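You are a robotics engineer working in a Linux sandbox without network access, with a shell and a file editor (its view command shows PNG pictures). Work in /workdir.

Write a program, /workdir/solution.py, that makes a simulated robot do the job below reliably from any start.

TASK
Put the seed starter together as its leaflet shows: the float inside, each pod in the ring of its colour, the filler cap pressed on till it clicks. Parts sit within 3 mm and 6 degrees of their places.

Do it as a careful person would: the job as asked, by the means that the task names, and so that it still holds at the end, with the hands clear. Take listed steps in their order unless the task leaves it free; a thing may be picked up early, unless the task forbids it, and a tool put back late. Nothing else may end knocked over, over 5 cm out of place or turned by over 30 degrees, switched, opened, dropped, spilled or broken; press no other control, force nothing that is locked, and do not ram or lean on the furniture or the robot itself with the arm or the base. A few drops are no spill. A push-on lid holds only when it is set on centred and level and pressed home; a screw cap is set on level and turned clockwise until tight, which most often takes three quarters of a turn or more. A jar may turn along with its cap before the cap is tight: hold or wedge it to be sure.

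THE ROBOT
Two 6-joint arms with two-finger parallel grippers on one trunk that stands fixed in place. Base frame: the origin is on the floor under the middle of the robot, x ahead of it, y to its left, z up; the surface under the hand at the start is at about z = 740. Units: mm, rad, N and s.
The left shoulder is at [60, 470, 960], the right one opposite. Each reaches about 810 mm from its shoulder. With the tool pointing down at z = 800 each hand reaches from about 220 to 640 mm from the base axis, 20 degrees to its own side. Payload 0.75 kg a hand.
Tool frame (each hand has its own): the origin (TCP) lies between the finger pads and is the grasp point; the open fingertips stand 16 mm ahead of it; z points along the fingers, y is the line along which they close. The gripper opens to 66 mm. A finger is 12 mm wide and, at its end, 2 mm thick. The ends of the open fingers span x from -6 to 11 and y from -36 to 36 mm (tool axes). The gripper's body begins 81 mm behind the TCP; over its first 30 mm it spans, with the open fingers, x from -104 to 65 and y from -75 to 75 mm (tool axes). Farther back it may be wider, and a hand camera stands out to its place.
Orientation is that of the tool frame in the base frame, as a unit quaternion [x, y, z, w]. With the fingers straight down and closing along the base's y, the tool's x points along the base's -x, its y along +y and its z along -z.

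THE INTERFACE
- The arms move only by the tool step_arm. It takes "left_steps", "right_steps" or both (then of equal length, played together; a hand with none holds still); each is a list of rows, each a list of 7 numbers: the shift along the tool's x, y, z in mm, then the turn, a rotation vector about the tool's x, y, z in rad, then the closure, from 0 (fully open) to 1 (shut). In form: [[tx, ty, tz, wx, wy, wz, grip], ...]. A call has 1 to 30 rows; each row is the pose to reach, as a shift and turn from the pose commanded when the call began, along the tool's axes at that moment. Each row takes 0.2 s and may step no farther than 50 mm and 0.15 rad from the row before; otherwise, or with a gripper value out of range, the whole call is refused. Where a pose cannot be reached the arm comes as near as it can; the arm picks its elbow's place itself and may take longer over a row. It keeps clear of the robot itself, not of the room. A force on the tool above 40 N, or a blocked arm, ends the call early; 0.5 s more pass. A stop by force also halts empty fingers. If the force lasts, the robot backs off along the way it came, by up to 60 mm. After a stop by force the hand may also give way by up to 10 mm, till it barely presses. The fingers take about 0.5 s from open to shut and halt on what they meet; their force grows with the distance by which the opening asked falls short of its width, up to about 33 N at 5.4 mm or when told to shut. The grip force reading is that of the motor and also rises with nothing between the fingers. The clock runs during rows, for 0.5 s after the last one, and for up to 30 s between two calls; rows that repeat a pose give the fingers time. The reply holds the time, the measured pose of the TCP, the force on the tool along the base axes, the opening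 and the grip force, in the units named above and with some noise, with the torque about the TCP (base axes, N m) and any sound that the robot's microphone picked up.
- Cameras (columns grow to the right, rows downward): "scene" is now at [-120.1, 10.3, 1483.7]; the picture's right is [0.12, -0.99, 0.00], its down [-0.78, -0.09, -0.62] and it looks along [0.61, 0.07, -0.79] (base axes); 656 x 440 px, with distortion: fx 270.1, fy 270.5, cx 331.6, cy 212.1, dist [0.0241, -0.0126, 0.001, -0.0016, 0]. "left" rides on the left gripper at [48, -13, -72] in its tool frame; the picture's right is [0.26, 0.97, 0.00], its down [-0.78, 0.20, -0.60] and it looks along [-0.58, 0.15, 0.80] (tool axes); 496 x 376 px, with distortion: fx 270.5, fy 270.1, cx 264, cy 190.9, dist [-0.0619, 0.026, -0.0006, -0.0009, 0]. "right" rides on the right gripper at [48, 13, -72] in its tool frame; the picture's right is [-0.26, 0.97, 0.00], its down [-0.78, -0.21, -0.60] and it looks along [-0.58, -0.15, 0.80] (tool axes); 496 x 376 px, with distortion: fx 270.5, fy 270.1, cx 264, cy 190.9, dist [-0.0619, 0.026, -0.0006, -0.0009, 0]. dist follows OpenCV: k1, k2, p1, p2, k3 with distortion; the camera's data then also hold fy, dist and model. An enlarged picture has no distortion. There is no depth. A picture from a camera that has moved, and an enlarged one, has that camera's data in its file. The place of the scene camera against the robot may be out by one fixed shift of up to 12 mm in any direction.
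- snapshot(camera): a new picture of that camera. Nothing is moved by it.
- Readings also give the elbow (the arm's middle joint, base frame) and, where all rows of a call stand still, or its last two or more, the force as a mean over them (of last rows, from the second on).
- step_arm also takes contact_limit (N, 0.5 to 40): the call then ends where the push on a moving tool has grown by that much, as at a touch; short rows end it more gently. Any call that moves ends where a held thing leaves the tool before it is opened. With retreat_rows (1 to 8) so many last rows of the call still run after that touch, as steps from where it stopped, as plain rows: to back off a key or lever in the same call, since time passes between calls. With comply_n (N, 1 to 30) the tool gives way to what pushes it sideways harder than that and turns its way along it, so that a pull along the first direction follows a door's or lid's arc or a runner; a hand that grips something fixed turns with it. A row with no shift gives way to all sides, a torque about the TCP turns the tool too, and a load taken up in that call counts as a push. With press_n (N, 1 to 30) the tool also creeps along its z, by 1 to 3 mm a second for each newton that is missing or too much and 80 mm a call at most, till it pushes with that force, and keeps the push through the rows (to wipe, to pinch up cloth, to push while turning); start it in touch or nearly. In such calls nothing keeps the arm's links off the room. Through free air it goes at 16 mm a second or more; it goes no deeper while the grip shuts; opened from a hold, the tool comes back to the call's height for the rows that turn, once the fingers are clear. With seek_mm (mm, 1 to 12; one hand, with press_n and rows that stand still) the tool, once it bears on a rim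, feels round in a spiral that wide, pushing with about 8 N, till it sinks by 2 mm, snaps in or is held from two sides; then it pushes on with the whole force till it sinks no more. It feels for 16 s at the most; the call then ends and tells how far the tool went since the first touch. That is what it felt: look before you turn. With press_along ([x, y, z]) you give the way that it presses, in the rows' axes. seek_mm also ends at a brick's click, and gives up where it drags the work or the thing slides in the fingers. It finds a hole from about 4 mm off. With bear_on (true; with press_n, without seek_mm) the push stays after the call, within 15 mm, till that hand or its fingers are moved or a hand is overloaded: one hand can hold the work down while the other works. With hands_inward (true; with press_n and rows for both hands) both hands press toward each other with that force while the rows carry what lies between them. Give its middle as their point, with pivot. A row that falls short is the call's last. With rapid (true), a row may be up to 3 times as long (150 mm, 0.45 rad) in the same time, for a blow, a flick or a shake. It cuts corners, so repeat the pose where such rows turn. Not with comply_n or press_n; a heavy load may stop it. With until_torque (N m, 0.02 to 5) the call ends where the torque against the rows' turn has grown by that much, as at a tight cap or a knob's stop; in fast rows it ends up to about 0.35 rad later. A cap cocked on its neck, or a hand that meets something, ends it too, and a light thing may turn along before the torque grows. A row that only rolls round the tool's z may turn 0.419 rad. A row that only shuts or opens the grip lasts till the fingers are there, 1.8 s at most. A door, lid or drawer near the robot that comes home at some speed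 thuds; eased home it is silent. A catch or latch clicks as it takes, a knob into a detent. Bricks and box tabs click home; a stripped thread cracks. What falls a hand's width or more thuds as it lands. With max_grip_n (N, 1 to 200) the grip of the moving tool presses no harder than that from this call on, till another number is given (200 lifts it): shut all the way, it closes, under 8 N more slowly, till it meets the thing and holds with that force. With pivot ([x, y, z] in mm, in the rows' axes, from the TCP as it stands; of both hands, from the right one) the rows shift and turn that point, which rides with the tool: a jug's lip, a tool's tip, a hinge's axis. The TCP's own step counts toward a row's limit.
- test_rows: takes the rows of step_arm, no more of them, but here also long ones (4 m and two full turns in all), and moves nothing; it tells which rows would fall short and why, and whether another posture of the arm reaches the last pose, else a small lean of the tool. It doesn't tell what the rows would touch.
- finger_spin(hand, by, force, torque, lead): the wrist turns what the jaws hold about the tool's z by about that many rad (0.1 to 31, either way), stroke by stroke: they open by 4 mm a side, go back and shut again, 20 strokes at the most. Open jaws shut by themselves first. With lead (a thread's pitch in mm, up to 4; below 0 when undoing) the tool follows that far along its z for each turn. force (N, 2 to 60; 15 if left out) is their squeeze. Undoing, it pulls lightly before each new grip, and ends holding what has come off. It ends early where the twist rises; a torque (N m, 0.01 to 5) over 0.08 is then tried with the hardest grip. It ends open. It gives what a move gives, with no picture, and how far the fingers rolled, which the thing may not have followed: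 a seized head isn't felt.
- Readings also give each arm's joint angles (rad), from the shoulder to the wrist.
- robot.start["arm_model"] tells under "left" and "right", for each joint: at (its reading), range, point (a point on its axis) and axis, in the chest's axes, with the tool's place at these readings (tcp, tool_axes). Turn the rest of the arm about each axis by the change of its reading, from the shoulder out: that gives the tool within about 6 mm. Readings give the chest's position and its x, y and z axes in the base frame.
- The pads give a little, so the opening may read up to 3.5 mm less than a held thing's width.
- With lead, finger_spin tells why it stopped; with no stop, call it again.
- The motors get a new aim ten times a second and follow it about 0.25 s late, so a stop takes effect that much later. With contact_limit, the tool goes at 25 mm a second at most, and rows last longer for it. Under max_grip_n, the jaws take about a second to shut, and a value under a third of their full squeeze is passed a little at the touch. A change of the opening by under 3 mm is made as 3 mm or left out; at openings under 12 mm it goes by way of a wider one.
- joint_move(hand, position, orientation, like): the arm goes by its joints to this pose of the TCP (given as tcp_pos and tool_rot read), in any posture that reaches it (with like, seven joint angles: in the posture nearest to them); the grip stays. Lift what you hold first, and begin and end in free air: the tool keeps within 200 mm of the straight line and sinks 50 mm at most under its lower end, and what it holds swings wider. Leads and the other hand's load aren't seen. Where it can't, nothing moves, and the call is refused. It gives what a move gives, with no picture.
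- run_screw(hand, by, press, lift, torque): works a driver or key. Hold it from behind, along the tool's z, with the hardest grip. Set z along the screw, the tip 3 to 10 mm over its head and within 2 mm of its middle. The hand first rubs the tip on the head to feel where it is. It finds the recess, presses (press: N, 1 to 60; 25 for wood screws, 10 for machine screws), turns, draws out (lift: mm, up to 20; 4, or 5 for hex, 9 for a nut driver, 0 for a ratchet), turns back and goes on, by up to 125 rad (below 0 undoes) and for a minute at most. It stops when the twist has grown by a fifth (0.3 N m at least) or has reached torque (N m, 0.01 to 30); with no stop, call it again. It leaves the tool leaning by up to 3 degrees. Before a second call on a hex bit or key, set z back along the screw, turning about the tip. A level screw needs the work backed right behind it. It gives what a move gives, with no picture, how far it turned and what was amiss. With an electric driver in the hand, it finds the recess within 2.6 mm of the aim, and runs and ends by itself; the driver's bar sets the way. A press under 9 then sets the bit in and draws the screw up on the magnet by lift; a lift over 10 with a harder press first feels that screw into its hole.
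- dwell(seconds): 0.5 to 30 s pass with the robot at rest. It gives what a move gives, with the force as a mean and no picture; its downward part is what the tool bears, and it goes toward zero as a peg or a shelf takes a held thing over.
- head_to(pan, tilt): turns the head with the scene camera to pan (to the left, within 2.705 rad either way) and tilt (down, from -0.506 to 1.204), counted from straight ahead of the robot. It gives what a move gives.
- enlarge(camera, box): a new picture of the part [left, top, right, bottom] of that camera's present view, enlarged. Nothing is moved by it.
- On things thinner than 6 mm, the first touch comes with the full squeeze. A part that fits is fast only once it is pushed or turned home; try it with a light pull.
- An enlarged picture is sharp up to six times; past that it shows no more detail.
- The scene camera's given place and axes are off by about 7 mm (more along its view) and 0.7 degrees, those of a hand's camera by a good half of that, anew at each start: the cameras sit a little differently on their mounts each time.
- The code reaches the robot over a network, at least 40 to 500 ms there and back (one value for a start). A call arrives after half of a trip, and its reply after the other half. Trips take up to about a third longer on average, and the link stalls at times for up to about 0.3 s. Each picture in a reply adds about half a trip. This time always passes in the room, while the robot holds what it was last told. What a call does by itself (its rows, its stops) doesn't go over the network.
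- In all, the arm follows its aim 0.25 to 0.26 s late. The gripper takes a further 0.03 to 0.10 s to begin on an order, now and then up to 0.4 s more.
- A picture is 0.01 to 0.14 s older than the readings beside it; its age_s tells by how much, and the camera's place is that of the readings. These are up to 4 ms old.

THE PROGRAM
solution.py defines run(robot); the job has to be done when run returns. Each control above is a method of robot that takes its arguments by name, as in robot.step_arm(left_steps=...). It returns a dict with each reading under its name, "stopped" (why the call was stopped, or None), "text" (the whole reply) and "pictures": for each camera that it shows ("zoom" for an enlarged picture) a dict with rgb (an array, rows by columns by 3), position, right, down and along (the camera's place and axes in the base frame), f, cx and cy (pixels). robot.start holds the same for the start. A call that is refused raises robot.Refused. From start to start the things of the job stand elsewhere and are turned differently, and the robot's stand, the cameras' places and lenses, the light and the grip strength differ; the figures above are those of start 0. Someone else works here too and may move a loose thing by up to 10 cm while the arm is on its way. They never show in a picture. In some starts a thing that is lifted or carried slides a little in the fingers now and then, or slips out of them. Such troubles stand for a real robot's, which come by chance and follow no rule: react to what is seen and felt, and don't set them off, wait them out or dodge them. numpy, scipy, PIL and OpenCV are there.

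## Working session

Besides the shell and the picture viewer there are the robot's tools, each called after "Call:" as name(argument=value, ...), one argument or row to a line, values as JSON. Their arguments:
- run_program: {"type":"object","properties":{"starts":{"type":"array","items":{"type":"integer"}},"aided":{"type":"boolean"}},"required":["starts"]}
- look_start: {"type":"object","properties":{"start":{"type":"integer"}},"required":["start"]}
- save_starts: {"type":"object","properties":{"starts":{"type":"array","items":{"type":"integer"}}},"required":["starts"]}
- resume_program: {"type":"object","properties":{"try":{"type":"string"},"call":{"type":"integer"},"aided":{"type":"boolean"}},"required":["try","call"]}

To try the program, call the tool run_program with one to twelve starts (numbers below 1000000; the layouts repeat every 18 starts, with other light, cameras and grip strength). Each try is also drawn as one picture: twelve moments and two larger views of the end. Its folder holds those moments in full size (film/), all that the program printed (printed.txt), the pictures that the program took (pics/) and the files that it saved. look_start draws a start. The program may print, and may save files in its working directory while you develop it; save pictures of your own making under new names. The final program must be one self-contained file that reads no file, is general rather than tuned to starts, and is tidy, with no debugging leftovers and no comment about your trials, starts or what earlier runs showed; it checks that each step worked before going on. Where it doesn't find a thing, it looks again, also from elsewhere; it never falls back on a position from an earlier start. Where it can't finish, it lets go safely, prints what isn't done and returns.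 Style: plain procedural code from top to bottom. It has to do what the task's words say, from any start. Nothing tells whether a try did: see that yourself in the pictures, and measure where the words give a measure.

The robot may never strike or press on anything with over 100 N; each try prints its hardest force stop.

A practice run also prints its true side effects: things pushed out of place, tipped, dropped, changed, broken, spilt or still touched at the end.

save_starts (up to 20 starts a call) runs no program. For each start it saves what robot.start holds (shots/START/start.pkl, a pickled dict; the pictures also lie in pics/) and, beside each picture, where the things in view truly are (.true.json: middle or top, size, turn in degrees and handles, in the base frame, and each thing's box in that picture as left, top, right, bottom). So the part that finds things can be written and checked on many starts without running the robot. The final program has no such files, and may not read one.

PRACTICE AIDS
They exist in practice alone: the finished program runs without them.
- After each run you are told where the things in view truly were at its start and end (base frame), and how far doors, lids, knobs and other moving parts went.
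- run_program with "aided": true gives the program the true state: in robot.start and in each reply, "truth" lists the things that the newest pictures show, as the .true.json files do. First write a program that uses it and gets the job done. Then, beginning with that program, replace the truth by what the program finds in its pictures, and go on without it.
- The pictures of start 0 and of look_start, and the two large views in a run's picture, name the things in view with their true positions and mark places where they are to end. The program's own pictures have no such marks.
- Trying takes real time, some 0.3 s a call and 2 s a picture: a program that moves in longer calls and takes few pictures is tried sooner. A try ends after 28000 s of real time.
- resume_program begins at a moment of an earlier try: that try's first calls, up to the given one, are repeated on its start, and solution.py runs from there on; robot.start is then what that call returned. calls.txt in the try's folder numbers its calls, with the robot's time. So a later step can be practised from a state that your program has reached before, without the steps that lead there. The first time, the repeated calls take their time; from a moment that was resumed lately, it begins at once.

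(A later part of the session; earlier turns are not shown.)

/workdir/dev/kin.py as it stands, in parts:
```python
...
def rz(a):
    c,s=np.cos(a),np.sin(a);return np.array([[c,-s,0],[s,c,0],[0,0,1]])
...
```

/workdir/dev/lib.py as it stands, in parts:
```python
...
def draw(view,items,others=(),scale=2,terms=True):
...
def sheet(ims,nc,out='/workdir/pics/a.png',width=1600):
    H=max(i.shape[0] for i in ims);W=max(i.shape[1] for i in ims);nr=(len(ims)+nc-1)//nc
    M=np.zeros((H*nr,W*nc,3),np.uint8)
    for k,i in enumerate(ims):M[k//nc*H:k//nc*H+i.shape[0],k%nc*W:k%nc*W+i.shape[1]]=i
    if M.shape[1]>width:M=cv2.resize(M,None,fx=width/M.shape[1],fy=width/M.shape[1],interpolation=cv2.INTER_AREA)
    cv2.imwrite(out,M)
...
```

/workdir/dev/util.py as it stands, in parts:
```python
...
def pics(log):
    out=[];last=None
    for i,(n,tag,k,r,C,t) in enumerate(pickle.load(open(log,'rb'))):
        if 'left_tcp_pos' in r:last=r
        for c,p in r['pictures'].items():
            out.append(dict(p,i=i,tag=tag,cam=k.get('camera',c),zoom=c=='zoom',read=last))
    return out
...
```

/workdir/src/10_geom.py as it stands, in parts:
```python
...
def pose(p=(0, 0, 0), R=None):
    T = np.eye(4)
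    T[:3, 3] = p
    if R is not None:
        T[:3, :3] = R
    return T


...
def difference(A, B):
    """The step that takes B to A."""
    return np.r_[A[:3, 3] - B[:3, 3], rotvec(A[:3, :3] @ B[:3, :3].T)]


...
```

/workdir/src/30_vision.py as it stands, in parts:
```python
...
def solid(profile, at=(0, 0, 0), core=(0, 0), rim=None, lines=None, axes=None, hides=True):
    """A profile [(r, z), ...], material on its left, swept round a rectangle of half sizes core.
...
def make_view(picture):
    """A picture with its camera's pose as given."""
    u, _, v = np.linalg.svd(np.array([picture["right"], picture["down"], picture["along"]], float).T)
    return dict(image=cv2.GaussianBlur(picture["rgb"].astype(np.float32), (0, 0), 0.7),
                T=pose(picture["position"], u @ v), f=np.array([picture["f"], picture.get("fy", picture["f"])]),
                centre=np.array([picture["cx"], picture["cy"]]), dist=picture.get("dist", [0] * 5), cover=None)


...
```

```bash
cd /workdir; cat dev/base.py dev/base2.py dev/kin.py; cat /tmp/f.py; cat solution.py | tail -80
```

```text
import pickle, os, time
import numpy as np
from scipy.spatial.transform import Rotation as Rot
LOG=[]
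CMD={}
def pose(r,h):
    return np.array(r[h+'_tcp_pos'],float),Rot.from_quat(r[h+'_tool_rot']).as_matrix()
def toolR(yaw,tilt=0.0):
    return Rot.from_euler('z',yaw).as_matrix()@Rot.from_euler('y',-tilt).as_matrix()@np.diag([-1.,1,-1])
def call(robot,name,tag='',**k):
    t=time.time()
    r=getattr(robot,name)(**k)
    LOG.append((name,tag,k,r,{h:(c[0].copy(),c[1].copy()) for h,c in CMD.items()},time.time()-t))
    return r
def rows_to(h,p,R,g,n):
    p0,R0=CMD[h]
    d=R0.T@(np.array(p)-p0); w=Rot.from_matrix(R0.T@R).as_rotvec()
    return [[*(d*(i+1)/n),*(w*(i+1)/n),g] for i in range(n)]
def go(robot,goals,step=35,hold=0,tag='',**k):
    n=1
    for h,(p,R,g) in goals.items():
        p0,R0=CMD[h]
        n=max(n,int(np.ceil(np.linalg.norm(np.array(p)-p0)/step)),int(np.ceil(Rot.from_matrix(R0.T@R).magnitude()/0.12)))
    for h,(p,R,g) in goals.items():
        rr=rows_to(h,p,R,g,n)
        k[h+'_steps']=[[float(x) for x in q] for q in rr+[rr[-1]]*hold]
        CMD[h]=(np.array(p,float),R)
    r=call(robot,'step_arm',tag,**k)
    ex=[x for x in r['text'].split('\n') if not x.startswith(('clock','left_','right_','chest','head','left joints','right joints','stops so'))]
    if ex:print(tag,ex)
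    if r['stopped']:
        for h in goals:CMD[h]=pose(r,h)
    return r
def init(robot):
    for h in('left','right'):CMD[h]=pose(robot.start,h)
    LOG.append(('start','',{},robot.start,dict(CMD),0))
def save():
    pickle.dump(LOG,open('log.pkl','wb'))
SH={'left':np.array([60.,470,960]),'right':np.array([60.,-470,960])}
CAMP={'left':np.array([48.,-13,-72]),'right':np.array([48.,13,-72])}
CAMA={'left':np.array([-.58,.15,.8]),'right':np.array([-.58,-.15,.8])}
def radial(h,p):
    return np.arctan2(p[1]-SH[h][1],p[0]-SH[h][0])
def reach(h,p,R):
    return np.linalg.norm(np.array(p)-R[:,2]*199.7-SH[h])
def viewpose(h,X,dist,tilt,dyaw=0,lead=0.0):
    R=toolR(radial(h,X)+dyaw,tilt)
    a=CAMA[h]*(1-lead)+np.array([0,0,1.])*lead;a/=np.linalg.norm(a)
    return np.array(X)-R@(CAMP[h]+a*dist),R
def px(p,X):
    d=np.array(X)-p['position'];z=d@p['along']
    return np.array([d@p['right']/z*p['f']+p['cx'],d@p['down']/z*p['f']+p['cy']])
def zoomat(robot,cam,p,X,z,tag=''):
    H,W=p['rgb'].shape[:2];c=px(p,X);w,hh=W/z,H/z
    l=int(np.clip(c[0]-w/2,0,W-w));t=int(np.clip(c[1]-hh/2,0,H-hh))
    return call(robot,'enlarge',tag,camera=cam,box=[l,t,int(l+w),int(t+hh)])
def jgo(robot,h,p,R,g,tag='',hold=2):
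    q0=ik(h,*CMD[h]);q1=ik(h,p,R)
    if q1 is None or q1[4]<0.1: print('unreachable',tag,q1);return None
    n=int(np.ceil(max(np.abs(q1-q0).max()/0.07,np.linalg.norm(np.array(p)-CMD[h][0])/25,Rot.from_matrix(CMD[h][1].T@R).magnitude()/0.08,1)))
    path=[fk(h,q0+(q1-q0)*(i+1)/n) for i in range(n)]+[fk(h,q1)]*hold
    while path:
        r=send(robot,h,path[:30],g,tag);path=path[30:]
        if r['stopped']:break
    return r
def send(robot,h,path,g,tag='',**k):
    p0,R0=CMD[h]
    k[h+'_steps']=[[*map(float,R0.T@(p-p0)),*map(float,Rot.from_matrix(R0.T@R).as_rotvec()),g] for p,R in path]
    CMD[h]=path[-1]
    r=call(robot,'step_arm',tag,**k)
    ex=[x for x in r['text'].split('\n') if not x.startswith(('clock','left_','right_','chest','head','left joints','right joints','stops so'))]
    if ex:print(tag,ex)
    if r['stopped']:CMD[h]=pose(r,h)
    return r
def view(robot,h,X,dist,tilt,dyaw=0,z=2,tag='',lead=0.0):
    p,R=viewpose(h,X,dist,tilt,dyaw,lead)
    if jgo(robot,h,p,R,0,tag) is None:return
    s=call(robot,'snapshot',tag,camera=h)['pictures'][h]
    if z:zoomat(robot,h,s,X,z,tag)
def rx(a):
    c,s=np.cos(a),np.sin(a);return np.array([[1,0,0],[0,c,-s],[0,s,c]])
def ry(a):
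    c,s=np.cos(a),np.sin(a);return np.array([[c,0,s],[0,1,0],[-s,0,c]])
def rz(a):
    c,s=np.cos(a),np.sin(a);return np.array([[c,-s,0],[s,c,0],[0,0,1]])
UP=np.array([59.55,0,300.]);FORE=300.;HAND=199.7
T0=np.array([[0,0,1.],[0,1,0],[-1,0,0]])
SH={'left':np.array([60.,470,960]),'right':np.array([60.,-470,960])}
def qread(r,h):
    q=np.array(r[h+'_joint angles'])[[0,1,3,4,5,6]]
    return q*([-1,1,1,-1,1,-1] if h=='left' else 1)
def fk(h,q):
    A=rz(q[0])@ry(q[1]);B=A@ry(q[2]-np.pi/2);C=B@rx(q[3])@ry(q[4])@rx(q[5])
    return SH[h]+A@UP+B[:,0]*FORE+C[:,0]*HAND,C@T0
def ik(h,p,R):
    w=np.array(p)-R[:,2]*HAND-SH[h];d=np.linalg.norm(w);U=np.linalg.norm(UP)
    if d>U+FORE-0.5:return None
    a=np.arctan2(w[1],w[0]);el=np.arctan2(w[2],np.hypot(w[0],w[1]))
    q1=np.pi/2-el-np.arccos((U*U+d*d-FORE**2)/(2*U*d))-np.arctan2(UP[0],UP[2])
    pit=np.arccos((FORE**2+d*d-U*U)/(2*FORE*d))-el
    M=(rz(a)@ry(pit)).T@R@T0.T
    return np.array([a,q1,pit+np.pi/2-q1,np.arctan2(M[1,0],-M[2,0]),np.arccos(np.clip(M[0,0],-1,1)),np.arctan2(M[0,1],M[0,2])])
exec(open('/workdir/dev/lib.py').read())
def fingers(gap,ax=6,ay=0,bx=-4,by=0,cx=-25,cy=5,dx=14.5,dy=24.5,az=16,bz=16,ey=1):
    S=[]
    for s in(-1,1):
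        m=np.array([1,s,1]);o=np.array([0,s*gap/2,0])
        A,B,C,D,E=[np.array(x)*m+o for x in([ax,ay,az],[bx,by,bz],[cx,cy,-50],[dx,dy,-35],[ax,ey,az])]
        S+=[wire(A,B,(0,-s,1),'dark'),wire(B,B+0.8*(C-B),(-1,-s,0),'dark'),wire(E,E+0.8*(D-E),(1,s,1),'dark')]
    return S
NOM={'left':pose([48.76,-13,-71.05],np.array([[25.65,-77.71,-57.47],[96.66,20.57,15.32],[-0.08,-59.48,80.39]])/100)}
NOM['left'][:3,:3]=Rotation.from_matrix(NOM['left'][:3,:3]).as_matrix()
F=np.diag([1,-1,1,1.]);NOM['right']=F@NOM['left']@np.diag([-1,1,1,1.])
obs=[]
Q=[p for p in pics('runs/004_start0/log.pkl') if p['tag']=='fing']
for h in NOM:
    vs=[dict(make_view(p),T=NOM[h],gap=p['read'][h+'_finger_gap']) for p in Q if p['cam']==h][:3]
    obs.append(dict(views=vs,h=h))
for s in range(1,18):
    d=pickle.load(open(f'shots/{s}/start.pkl','rb'))
    for h in NOM:
        v=make_view(d['pictures'][h])
        if s<3:print(h,difference(inv(pose(d[h+'_tcp_pos'],Rotation.from_quat(d[h+'_tool_rot']).as_matrix()))@v['T'],NOM[h])*[1,1,1,57,57,57])
        obs.append(dict(views=[dict(v,T=NOM[h],gap=66)],h=h))
par=dict(ax=10.8,ay=0,bx=1.5,by=0,cx=-20,cy=3,dx=20,dy=24.5,az=16,bz=16,ey=1)
from scipy.optimize import least_squares
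G=[66,49.5,33,16.5];v=obs[0]['views'][0]
def pr(X,s,g):return to_pixels(v,apply(inv(NOM['left']),np.array(X)*[1,s,1]+[0,s*g/2,0]))
def f(x):
    out=[]
    for s,g,u in[(-1,g,(u,375)) for g,u in zip(G,(40,85,128,170))]+[(1,g,(u,375)) for g,u in zip(G,(375,352,327,302))]:
        P0=np.array([1.5,0,16.8]);L=pr(P0+np.linspace(0,1.1,400)[:,None]*(np.array([x[0],x[1],-50])-P0),s,g);k=np.argmin(np.linalg.norm(L-u,axis=1)[:-1])
        t=unit(L[k+1]-L[k]);out.append((u[0]-L[k,0])*t[1]-(u[1]-L[k,1])*t[0])
    return out
r=least_squares(f,[-20,3],diff_step=1e-3);print(r.x,r.fun);par['cx'],par['cy']=r.x
for o in obs:
    o['T']=fit(o['views'][:1],fingers(66,**par),pose(),[4,4,4,.3,.3,.3],search=9,spreads=(10,7,5,3,2))['T']
free=list(par)
for spread in(5,4,3,2,1.5,1,1,1):
    n=len(free);H=np.zeros((n+6*len(obs),)*2);g=np.zeros(len(H))
    for j,o in enumerate(obs):
        o['ok']=[]
        for v in o['views']:
            S=fingers(v['gap'],**par);e=edges_in_view(v,S,o['T'])
            off,w,J=edge_terms(v,o['T'],e,spread);px,nr=edge_pixels(v,o['T'],e)
            A=np.zeros((len(off),len(H)));A[:,n+6*j:n+6*j+6]=J
            for i,k in enumerate(free):
                e2=edges_in_view(v,fingers(v['gap'],**{**par,k:par[k]+0.02}),o['T']);d,kk=cKDTree(e2[0]).query(e[0])
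                A[:,i]=np.sum((project(v,apply(o['T'],e2[0][kk]))-px)*nr,1)/0.02
            w=w/(1+(off/(0.9*spread))**2)**2*0.3;o['ok'].append(((np.abs(off)<1.2)&(w>0.05)).mean())
            H+=A.T@(A*w[:,None]);g+=A.T@(w*off)
        b=1/(np.array([2.5,2.5,2.5,.3,.3,.3])*np.r_[1,1,1,[np.pi/180]*3])**2
        s=slice(n+6*j,n+6*j+6);H[s,s]+=np.diag(b);g[s]+=b*difference(pose(),o['T'])
    H[:n,:n]+=np.eye(n)/3**2
    x=np.linalg.solve(H,g)
    for i,k in enumerate(free):par[k]+=x[i]
    for j,o in enumerate(obs):o['T']=nudged(o['T'],x[n+6*j:n+6*j+6])
sd=np.sqrt(np.diag(np.linalg.inv(H)))
print(' '.join(f'{k}={par[k]:.2f}({sd[i]:.2f})' for i,k in enumerate(free)))
for o in obs[:14]:print(o['h'],difference(o['T'],pose())*[1,1,1,57,57,57],np.array(o['ok']))
for h in NOM:
    X=np.array([difference(o['T'],pose())*[1,1,1,57,57,57] for o in obs if o['h']==h]);print(h,X.mean(0),X.std(0),np.array([o['ok'][0] for o in obs if o['h']==h]))
sheet([draw(v,[(fingers(v['gap'],**par),o['T'])]) for o in obs[:2] for v in o['views']],3)
UP=np.array([59.55,0,300.]);FORE=300.;HAND=199.7
T0=np.array([[0,0,1.],[0,1,0],[-1,0,0]])
SH={'left':np.array([60.,470,960]),'right':np.array([60.,-470,960])}
def qread(r,h):
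    q=np.array(r[h+'_joint angles'])[[0,1,3,4,5,6]]
    return q*([-1,1,1,-1,1,-1] if h=='left' else 1)
def fk(h,q):
    A=rz(q[0])@ry(q[1]);B=A@ry(q[2]-np.pi/2);C=B@rx(q[3])@ry(q[4])@rx(q[5])
    return SH[h]+A@UP+B[:,0]*FORE+C[:,0]*HAND,C@T0
def ik(h,p,R):
    w=np.array(p)-R[:,2]*HAND-SH[h];d=np.linalg.norm(w);U=np.linalg.norm(UP)
    if d>U+FORE-0.5:return None
    a=np.arctan2(w[1],w[0]);el=np.arctan2(w[2],np.hypot(w[0],w[1]))
    q1=np.pi/2-el-np.arccos((U*U+d*d-FORE**2)/(2*U*d))-np.arctan2(UP[0],UP[2])
    pit=np.arccos((FORE**2+d*d-U*U)/(2*FORE*d))-el
    M=(rz(a)@ry(pit)).T@R@T0.T
    return np.array([a,q1,pit+np.pi/2-q1,np.arctan2(M[1,0],-M[2,0]),np.arccos(np.clip(M[0,0],-1,1)),np.arctan2(M[0,1],M[0,2])])
def jgo(robot,h,p,R,g,tag='',hold=2):
    q0=ik(h,*CMD[h]);q1=ik(h,p,R)
    if q1 is None or q1[4]<0.1: print('unreachable',tag,q1);return None
    n=int(np.ceil(max(np.abs(q1-q0).max()/0.07,np.linalg.norm(np.array(p)-CMD[h][0])/25,Rot.from_matrix(CMD[h][1].T@R).magnitude()/0.08,1)))
    path=[fk(h,q0+(q1-q0)*(i+1)/n) for i in range(n)]+[fk(h,q1)]*hold
    while path:
        r=send(robot,h,path[:30],g,tag);path=path[30:]
        if r['stopped']:break
    return r
def send(robot,h,path,g,tag='',**k):
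    p0,R0=CMD[h]
    k[h+'_steps']=[[*map(float,R0.T@(p-p0)),*map(float,Rot.from_matrix(R0.T@R).as_rotvec()),g] for p,R in path]
    CMD[h]=path[-1]
    r=call(robot,'step_arm',tag,**k)
    ex=[x for x in r['text'].split('\n') if not x.startswith(('clock','left_','right_','chest','head','left joints','right joints','stops so'))]
    if ex:print(tag,ex)
    if r['stopped']:CMD[h]=pose(r,h)
    return r
def view(robot,h,X,dist,tilt,dyaw=0,z=2,tag='',lead=0.0):
    p,R=viewpose(h,X,dist,tilt,dyaw,lead)
    if jgo(robot,h,p,R,0,tag) is None:return
    s=call(robot,'snapshot',tag,camera=h)['pictures'][h]
    if z:zoomat(robot,h,s,X,z,tag)
def run(robot):
    init(robot)
    for h in CMD:
        r=call(robot,'joint_move',hand=h,position=robot.start[h+'_tcp_pos'],orientation=robot.start[h+'_tool_rot'],like=robot.start[h+'_joint angles'])

    jgo(robot,'left',[380,560,1080],toolR(0.3),0)
    call(robot,'head_to',pan=0,tilt=0.85)
    h='right'
    for p,t in(([420,-60,950],0.4),([450,-300,900],0)):
        jgo(robot,h,p,toolR(radial(h,p),t),0)
        q=ik(h,*CMD[h])
        for d in [4,8,12,16,20,24,28,32,28,24,20,16,12,8,4,0,-4,-8,-12,-16,-20,-24,-28,-32,-32,-32,0,0,0,40,40,40,0,-40,-40,0,20,-20,10,-10]:
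            send(robot,h,[fk(h,q+d*1e-3*np.array([1,1,-1,1,1,1]))]*2,0,'fr')
    jgo(robot,h,[450,-250,950],toolR(0.5),0)
    view(robot,h,(600,-171,800),230,0.2,0,3,'pod')
    view(robot,h,(600,-171,800),170,0.55,0,2,'pod')
    view(robot,h,(600,-238,810),200,-0.1,0,2,'pod')
    view(robot,h,(643,-374,860),300,0.3,0,0,'post')
    view(robot,h,(643,-374,940),170,0.6,0,3,'post')
    view(robot,h,(643,-374,940),170,0.6,0.5,3,'post')
    view(robot,h,(643,-374,940),170,0.2,0,3,'post')
    view(robot,h,(514,-439,800),250,0.1,0,2,'float')
    view(robot,h,(514,-439,800),200,-0.2,0,2,'float')
    view(robot,h,(360,-350,750),200,-0.3,0,3,'cap')
    view(robot,h,(360,-350,750),150,-0.05,0,3,'cap')
    view(robot,h,(423,-213,755),200,-0.3,0,3,'dome')
    view(robot,h,(423,-213,755),160,0.15,0,3,'dome')
    view(robot,h,(535,-63,760),260,-0.25,0,4,'guide')
    view(robot,h,(535,-63,760),230,-0.1,-0.5,4,'guide')
    view(robot,h,(600,36,815),260,0,0,4,'socket')
    jgo(robot,h,[450,-300,1000],toolR(0.5),0)
    for pan,t in((-1.2,0.2),(-1.6,0.3),(-2.0,0.1),(-2.6,0.3)):
        call(robot,'head_to',pan=pan,tilt=t);call(robot,'snapshot','door',camera='scene')
    h='left'
    view(robot,h,(690,290,770),200,0.1,0,3,'collar')
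    view(robot,h,(690,290,770),170,0.3,0.6,3,'collar')
    jgo(robot,h,[450,300,950],toolR(-0.4),0)
    view(robot,h,(600,36,815),240,0.1,0.5,3,'socket')
    view(robot,h,(230,200,740),250,-0.7,0.5,0,'edge')
    save()
```

View /workdir/start0/pics/000_scene.png

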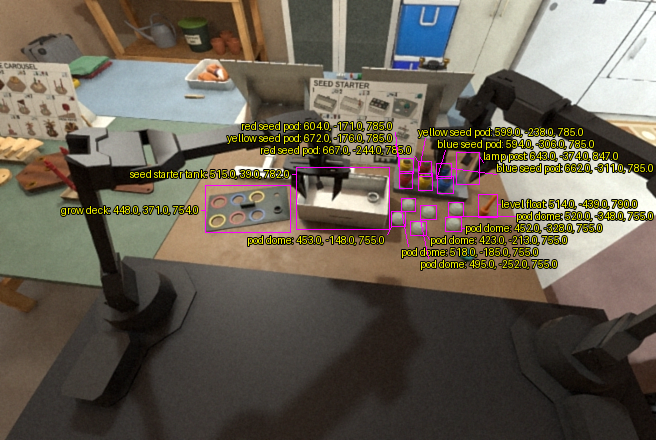

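```bash
cd /workdir; ls pics runs/004_start0 runs/007_start0 runs/007_start0/pics | head -100; cat shots/0/pics/000_scene.true.json | head -c 3500; python3 -c "
import sys;sys.path.insert(0,'dev')
from util import *
for f in ('004','007'):
    print([(i,p['tag'],p['cam'][0],int(p['zoom'])) for i,p in enumerate(pics(f'runs/{f}_start0/log.pkl'))])
"
```

```text
pics:
a.png
all0.png
all1.png
b.png

runs/004_start0:
calls.txt
film
film.png
log.pkl
pics
printed.txt
solution.py

runs/007_start0:
calls.txt
film
film.png
log.pkl
pics
printed.txt
solution.py

runs/007_start0/pics:
000_left.json
000_left.png
000_right.json
000_right.png
000_scene.json
000_scene.png
105_right.json
105_right.png
106_zoom.json
106_zoom.png
109_right.json
109_right.png
110_zoom.json
110_zoom.png
112_right.json
112_right.png
113_zoom.json
113_zoom.png
116_right.json
116_right.png
118_right.json
118_right.png
119_zoom.json
119_zoom.png
122_right.json
122_right.png
123_zoom.json
123_zoom.png
125_right.json
125_right.png
126_zoom.json
126_zoom.png
129_right.json
129_right.png
130_zoom.json
130_zoom.png
132_right.json
132_right.png
133_zoom.json
133_zoom.png
135_right.json
135_right.png
136_zoom.json
136_zoom.png
139_right.json
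139_right.png
140_zoom.json
140_zoom.png
142_right.json
142_right.png
143_zoom.json
143_zoom.png
146_right.json
146_right.png
147_zoom.json
147_zoom.png
149_right.json
149_right.png
150_zoom.json
150_zoom.png
154_scene.json
154_scene.png
156_scene.json
156_scene.png
158_scene.json
158_scene.png
160_scene.json
160_scene.png
162_left.json
162_left.png
163_zoom.json
163_zoom.png
165_left.json
165_left.png
166_zoom.json
{"time_s": 0.0, "things": [{"name": "seed starter tank", "centre": [515.0, 39.0, 782.0], "size": [290.0, 208.0, 85.0], "yaw": -92.0, "tilt": 0, "foot_top_z": [740.0, 825.0], "box": [296, 167, 389, 229]}, {"name": "level float", "centre": [514.0, -439.0, 790.0], "size": [28.0, 28.0, 100.0], "yaw": -103.0, "tilt": 0, "foot_top_z": [740.0, 840.0], "box": [478, 194, 497, 217]}, {"name": "grow deck", "centre": [448.0, 371.0, 754.0], "size": [280.0, 160.0, 28.0], "yaw": -72.0, "tilt": 0, "foot_top_z": [740.0, 768.0], "box": [205, 185, 290, 232]}, {"name": "red seed pod", "centre": [667.0, -244.0, 785.0], "size": [44.0, 44.0, 77.0], "yaw": -94.0, "tilt": 0, "foot_top_z": [747.0, 824.0], "box": [418, 161, 431, 176]}, {"name": "pod dome", "centre": [453.0, -148.0, 755.0], "size": [43.0, 43.0, 31.0], "yaw": -92.0, "tilt": 0, "foot_top_z": [740.0, 771.0], "box": [391, 211, 405, 226]}, {"name": "blue seed pod", "centre": [594.0, -306.0, 785.0], "size": [44.0, 44.0, 77.0], "yaw": -94.0, "tilt": 0, "foot_top_z": [747.0, 824.0], "box": [437, 176, 453, 193]}, {"name": "pod dome", "centre": [423.0, -213.0, 755.0], "size": [43.0, 43.0, 31.0], "yaw": -98.0, "tilt": 0, "foot_top_z": [740.0, 771.0], "box": [410, 221, 426, 235]}, {"name": "yellow seed pod", "centre": [672.0, -176.0, 785.0], "size": [44.0, 44.0, 77.0], "yaw": -94.0, "tilt": 0, "foot_top_z": [747.0, 824.0], "box": [399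, 158, 413, 173]}, {"name": "pod dome", "centre": [452.0, -328.0, 755.0], "size": [43.0, 43.0, 31.0], "yaw": -94.0, "tilt": 0, "foot_top_z": [740.0, 771.0], "box": [445, 217, 461, 231]}, {"name": "yellow seed pod", "centre": [599.0, -238.0, 785.0], "size": [44.0, 44.0, 77.0], "yaw": -94.0, "tilt": 0, "foot_top_z": [747.0, 824.0], "box": [418, 173, 432, 190]}, {"name": "pod dome", "centre": [518.0, -185.0, 755.0], "size": [43.0, 43.0, 31.0], "yaw": -90.0, "tilt": 0, "foot_top_z": [740.0, 771.0], "box": [401, 198, 415, 211]}, {"name": "red seed pod", "centre": [604.0, -171.0, 785.0], "size": [44.0, 44.0, 77.0], "yaw": -94.0, "tilt": 0, "foot_top_z": [747.0, 824.0], "box": [399, 171, 412, 188]}, {"name": "pod dome", "centre": [495.0, -252.0, 755.0], "size": [43.0, 43.0, 31.0], "yaw": -86.0, "tilt": 0, "foot_top_z": [740.0, 771.0], "box": [420, 205, 436, 219]}, {"name": "blue seed pod", "centre": [662.0, -311.0, 785.0], "size": [44.0, 44.0, 77.0], "yaw": -94.0, "tilt": 0, "foot_top_z": [747.0, 824.0], "box": [436, 163, 451, 178]}, {"name": "pod dome", "centre": [520.0, -348.0, 755.0], "size": [43.0, 43.0, 31.0], "yaw": -89.0, "tilt": 0, "foot_top_z": [740.0, 771.0], "box": [448, 202, 463, 216]}, {"name": "lamp post", "centre": [643.0, -374.0, 847.0], "size": [22.0, 16.0, 206.0], "yaw": -94.0, "tilt": 0, "foot_top_z": [744.0, 950.0], "box": [456, 152, 479, 184]}]}[(0, '', 's', 0), (1, '', 'r', 0), (2, '', 'l', 0), (3, '', 's', 0), (4, 'scene', 's', 1), (5, 'scene', 's', 1), (6, 'scene', 's', 1), (7, 'scene', 's', 1), (8, 'scene', 's', 1), (9, 'fing', 'l', 0), (10, 'fing', 'r', 0), (11, 'fing', 'l', 0), (12, 'fing', 'r', 0), (13, 'fing', 'l', 0), (14, 'fing', 'r', 0), (15, 'fing', 'l', 0), (16, 'fing', 'r', 0), (17, 'fing', 'l', 0), (18, 'fing', 'r', 0), (19, 'deck', 'l', 0),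 (20, 'deck', 'l', 0), (21, 'deck', 'l', 0), (22, 'deck', 'l', 0), (23, 'deck', 'l', 0), (24, 'deck', 'l', 0), (25, 'lamp', 'l', 0), (26, 'lamp', 'l', 0), (27, 'lamp', 'l', 0), (28, 'lamp', 'l', 0), (29, 'tank', 'l', 0), (30, 'tank', 'l', 1), (31, 'tank', 'l', 0), (32, 'tank', 'l', 1), (33, 'tank', 'l', 0), (34, 'tank', 'l', 1), (35, 'tank', 'l', 0), (36, 'tank', 'l', 1), (37, 'tank', 'r', 0), (38, 'tank', 'r', 1), (39, 'tank', 'r', 0), (40, 'tank', 'r', 1), (41, 'tank', 'r', 0), (42, 'tank', 'r', 1), (43, 'tank', 'r', 0), (44, 'tank', 'r', 1), (45, 'pod', 'r', 0), (46, 'pod', 'r', 1), (47, 'pod', 'r', 0), (48, 'pod', 'r', 1), (49, 'dome', 'r', 0), (50, 'dome', 'r', 1), (51, 'dome', 'r', 0), (52, 'dome', 'r', 1), (53, 'cap', 'r', 0), (54, 'cap', 'r', 1), (55, 'cap', 'r', 0), (56, 'cap', 'r', 1), (57, 'float', 'r', 0), (58, 'float', 'r', 1), (59, 'post', 'r', 0), (60, 'post', 'r', 0), (61, 'post', 'r', 1), (62, 'post', 'r', 0), (63, 'post', 'r', 1)]
[(0, '', 's', 0), (1, '', 'r', 0), (2, '', 'l', 0), (3, 'pod', 'r', 0), (4, 'pod', 'r', 1), (5, 'pod', 'r', 0), (6, 'pod', 'r', 1), (7, 'pod', 'r', 0), (8, 'pod', 'r', 1), (9, 'post', 'r', 0), (10, 'post', 'r', 0), (11, 'post', 'r', 1), (12, 'post', 'r', 0), (13, 'post', 'r', 1), (14, 'post', 'r', 0), (15, 'post', 'r', 1), (16, 'float', 'r', 0), (17, 'float', 'r', 1), (18, 'float', 'r', 0), (19, 'float', 'r', 1), (20, 'cap', 'r', 0), (21, 'cap', 'r', 1), (22, 'cap', 'r', 0), (23, 'cap', 'r', 1), (24, 'dome', 'r', 0), (25, 'dome', 'r', 1), (26, 'dome', 'r', 0), (27, 'dome', 'r', 1), (28, 'guide', 'r', 0), (29, 'guide', 'r', 1), (30, 'door', 's', 0), (31, 'door', 's', 0), (32, 'door', 's', 0), (33, 'door', 's', 0), (34, 'collar', 'l', 0), (35, 'collar', 'l', 1), (36, 'collar', 'l', 0), (37, 'collar', 'l', 1), (38, 'edge', 'l', 0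)]
```

```bash
cd /workdir; cat > /tmp/s.py <<'E'
exec(open('/workdir/dev/lib.py').read())
P=pics('runs/004_start0/log.pkl');Q=pics('runs/007_start0/log.pkl')
sheet([P[i]['rgb'][...,::-1] for i in (3,4,5,6,7,8)],3,width=1968)
sheet([P[i]['rgb'][...,::-1] for i in (25,26,27,28,29,31,33,35,37,39,41,43)],4,out='pics/b.png',width=1984)
for i in (4,5,6,7,8):print(P[i]['rgb'].shape,P[i]['f'])
E
python3 /tmp/s.py
```

```text
(444, 656, 3) 1639.3
(444, 656, 3) 1627.9
(444, 656, 3) 1645.7
(444, 656, 3) 1630.4
(444, 656, 3) 1631.7
```

View /workdir/pics/a.png

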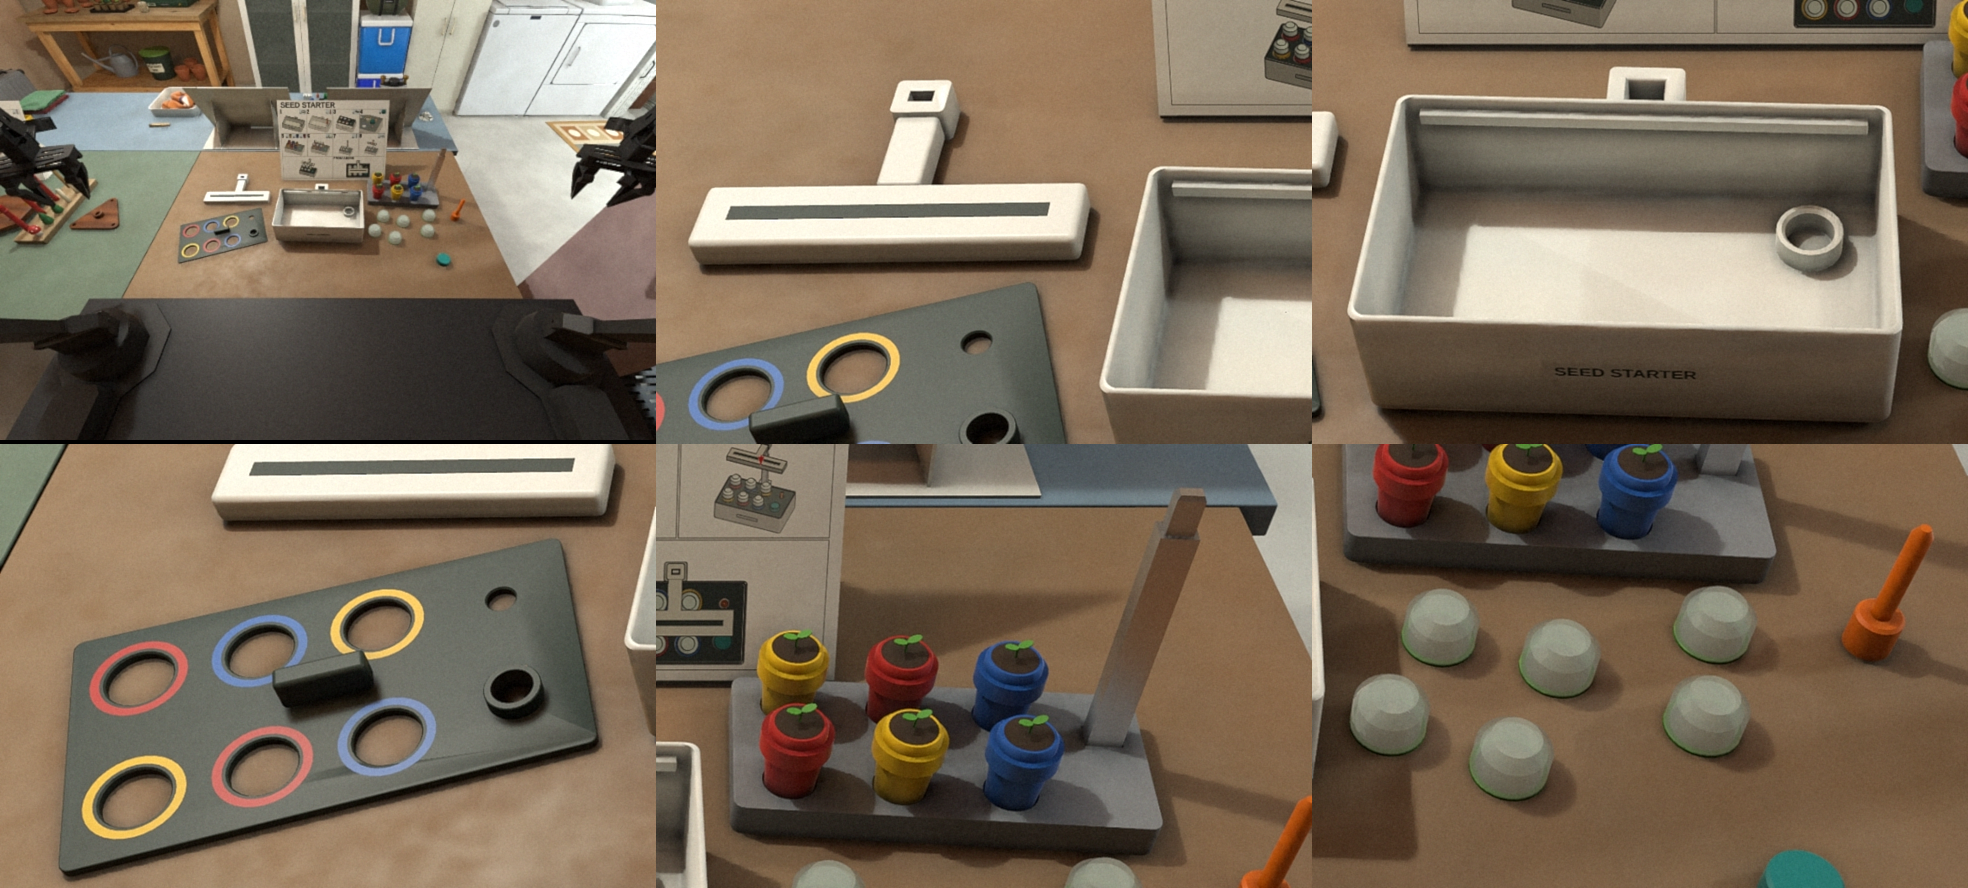

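View /workdir/pics/b.png

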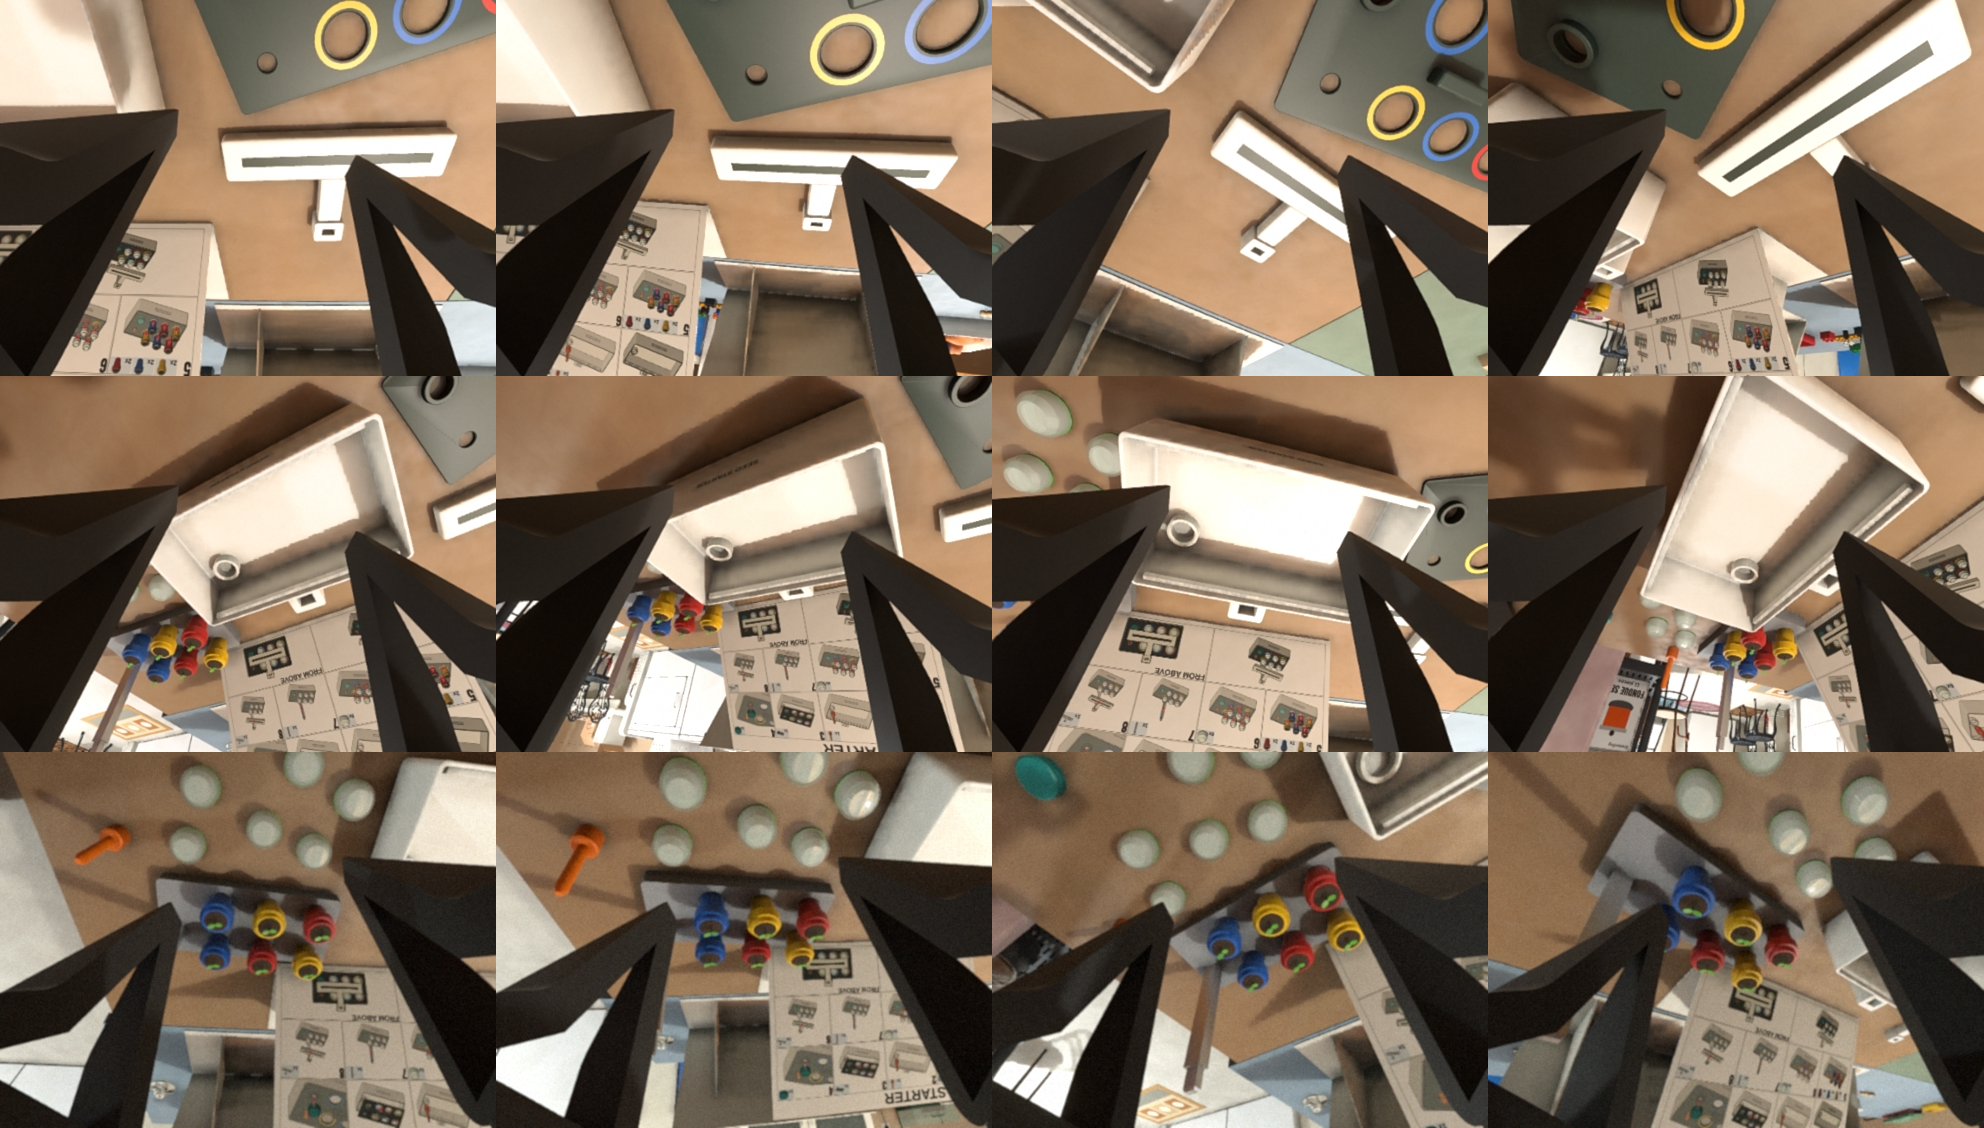

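```bash
cd /workdir; cat > /tmp/t.py <<'E'
exec(open('/workdir/dev/lib.py').read())
P=pics('runs/004_start0/log.pkl');Q=pics('runs/007_start0/log.pkl')
def tank(hx=85,hy=145,cr=8,w=3,h=85,b=1.0,lz=74,lw=5,lt=5,ly=130,gx=40,gy=-100,gi=15,go=19.6,gz=27,sx=104,shx=19,shy=23,sz=75,ox=8.5,oy=11.5,sb=1):
    wall=solid([(cr-w,3),(0,3),(0,0),(cr-1,0),(cr,1),(cr,h-b),(cr-b,h),(cr-w,h),(cr-w,3)][2:]+[(0,3)],core=(hx-cr,hy-cr),rim='any',lines={})
    led=[solid([(0,lz-lt),(0.1,lz-lt),(0.1,lz),(0,lz)],(s*(hx-w-lw/2),0,0),core=(lw/2,ly),rim='any',lines={2:('any',1)}) for s in(-1,1)]
    ring=solid([(gi,3),(go,3),(go,gz),(gi,gz),(gi,3)],(gx,gy,0),rim='any',lines={2:('any',1),3:('any',1)})
    so=solid([(0,0),(3,0),(3,sz-sb),(3-sb,sz),(2,sz)],(sx,0,0),core=(shx-3,shy-3),rim='any',hides=False)
    hole=solid([(0.2,sz),(0.01,sz)],(sx,0,0),core=(ox,oy),lines={1:('light',1)},hides=False)
    return [wall,ring,so,hole]+led
Tt=pose((496,39.6,740),rz(np.radians(-2)))
import inspect
def defaults(f):return {k:v.default for k,v in inspect.signature(f).parameters.items()}
par=defaults(tank)
obs=[]
for p in [P[5],P[30],P[32],P[34],P[36],P[29],P[31],P[33],P[35]]:
    v=make_view(p)
    r=fit([v],tank(),Tt,[8,8,8,2,2,2],search=25,spreads=(12,8,5,3,2,1.5,1))
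    print(r['share'],r['count'],difference(r['T'],Tt)*[1,1,1,57,57,57]);obs.append(dict(views=[v],T=r['T'],sigma=[8,8,8,2,2,2]))
sheet([draw(o['views'][0],[(tank(**par),o['T'])]) for o in obs[:6]],2,width=2000)
E
python3 /tmp/t.py
```

```text
0.7585132122039795 872 [-6.08  1.13 -1.09 -0.34 -0.76 -0.15]
0.5596770644187927 476 [ 1.46 12.63 -8.98  0.76 -1.44 -0.51]
0.5625419020652771 412 [  4.25   5.67 -12.85   1.77  -2.33  -0.55]
0.5473163723945618 469 [-0.98 13.   -2.26  0.25 -1.49 -1.42]
0.6861435770988464 565 [ -3.81   9.64 -10.09   1.41   0.59  -0.55]
0.7148703336715698 416 [ 0.59 13.42 -6.82  1.09 -1.77 -0.56]
0.6390936374664307 318 [  3.88   9.87 -12.55   1.26  -2.08  -0.88]
0.73660808801651 468 [ 1.19 10.22 -3.84  1.79 -2.07  0.08]
0.7537370324134827 432 [-3.67  9.96 -9.08  1.82  0.53 -0.59]
```

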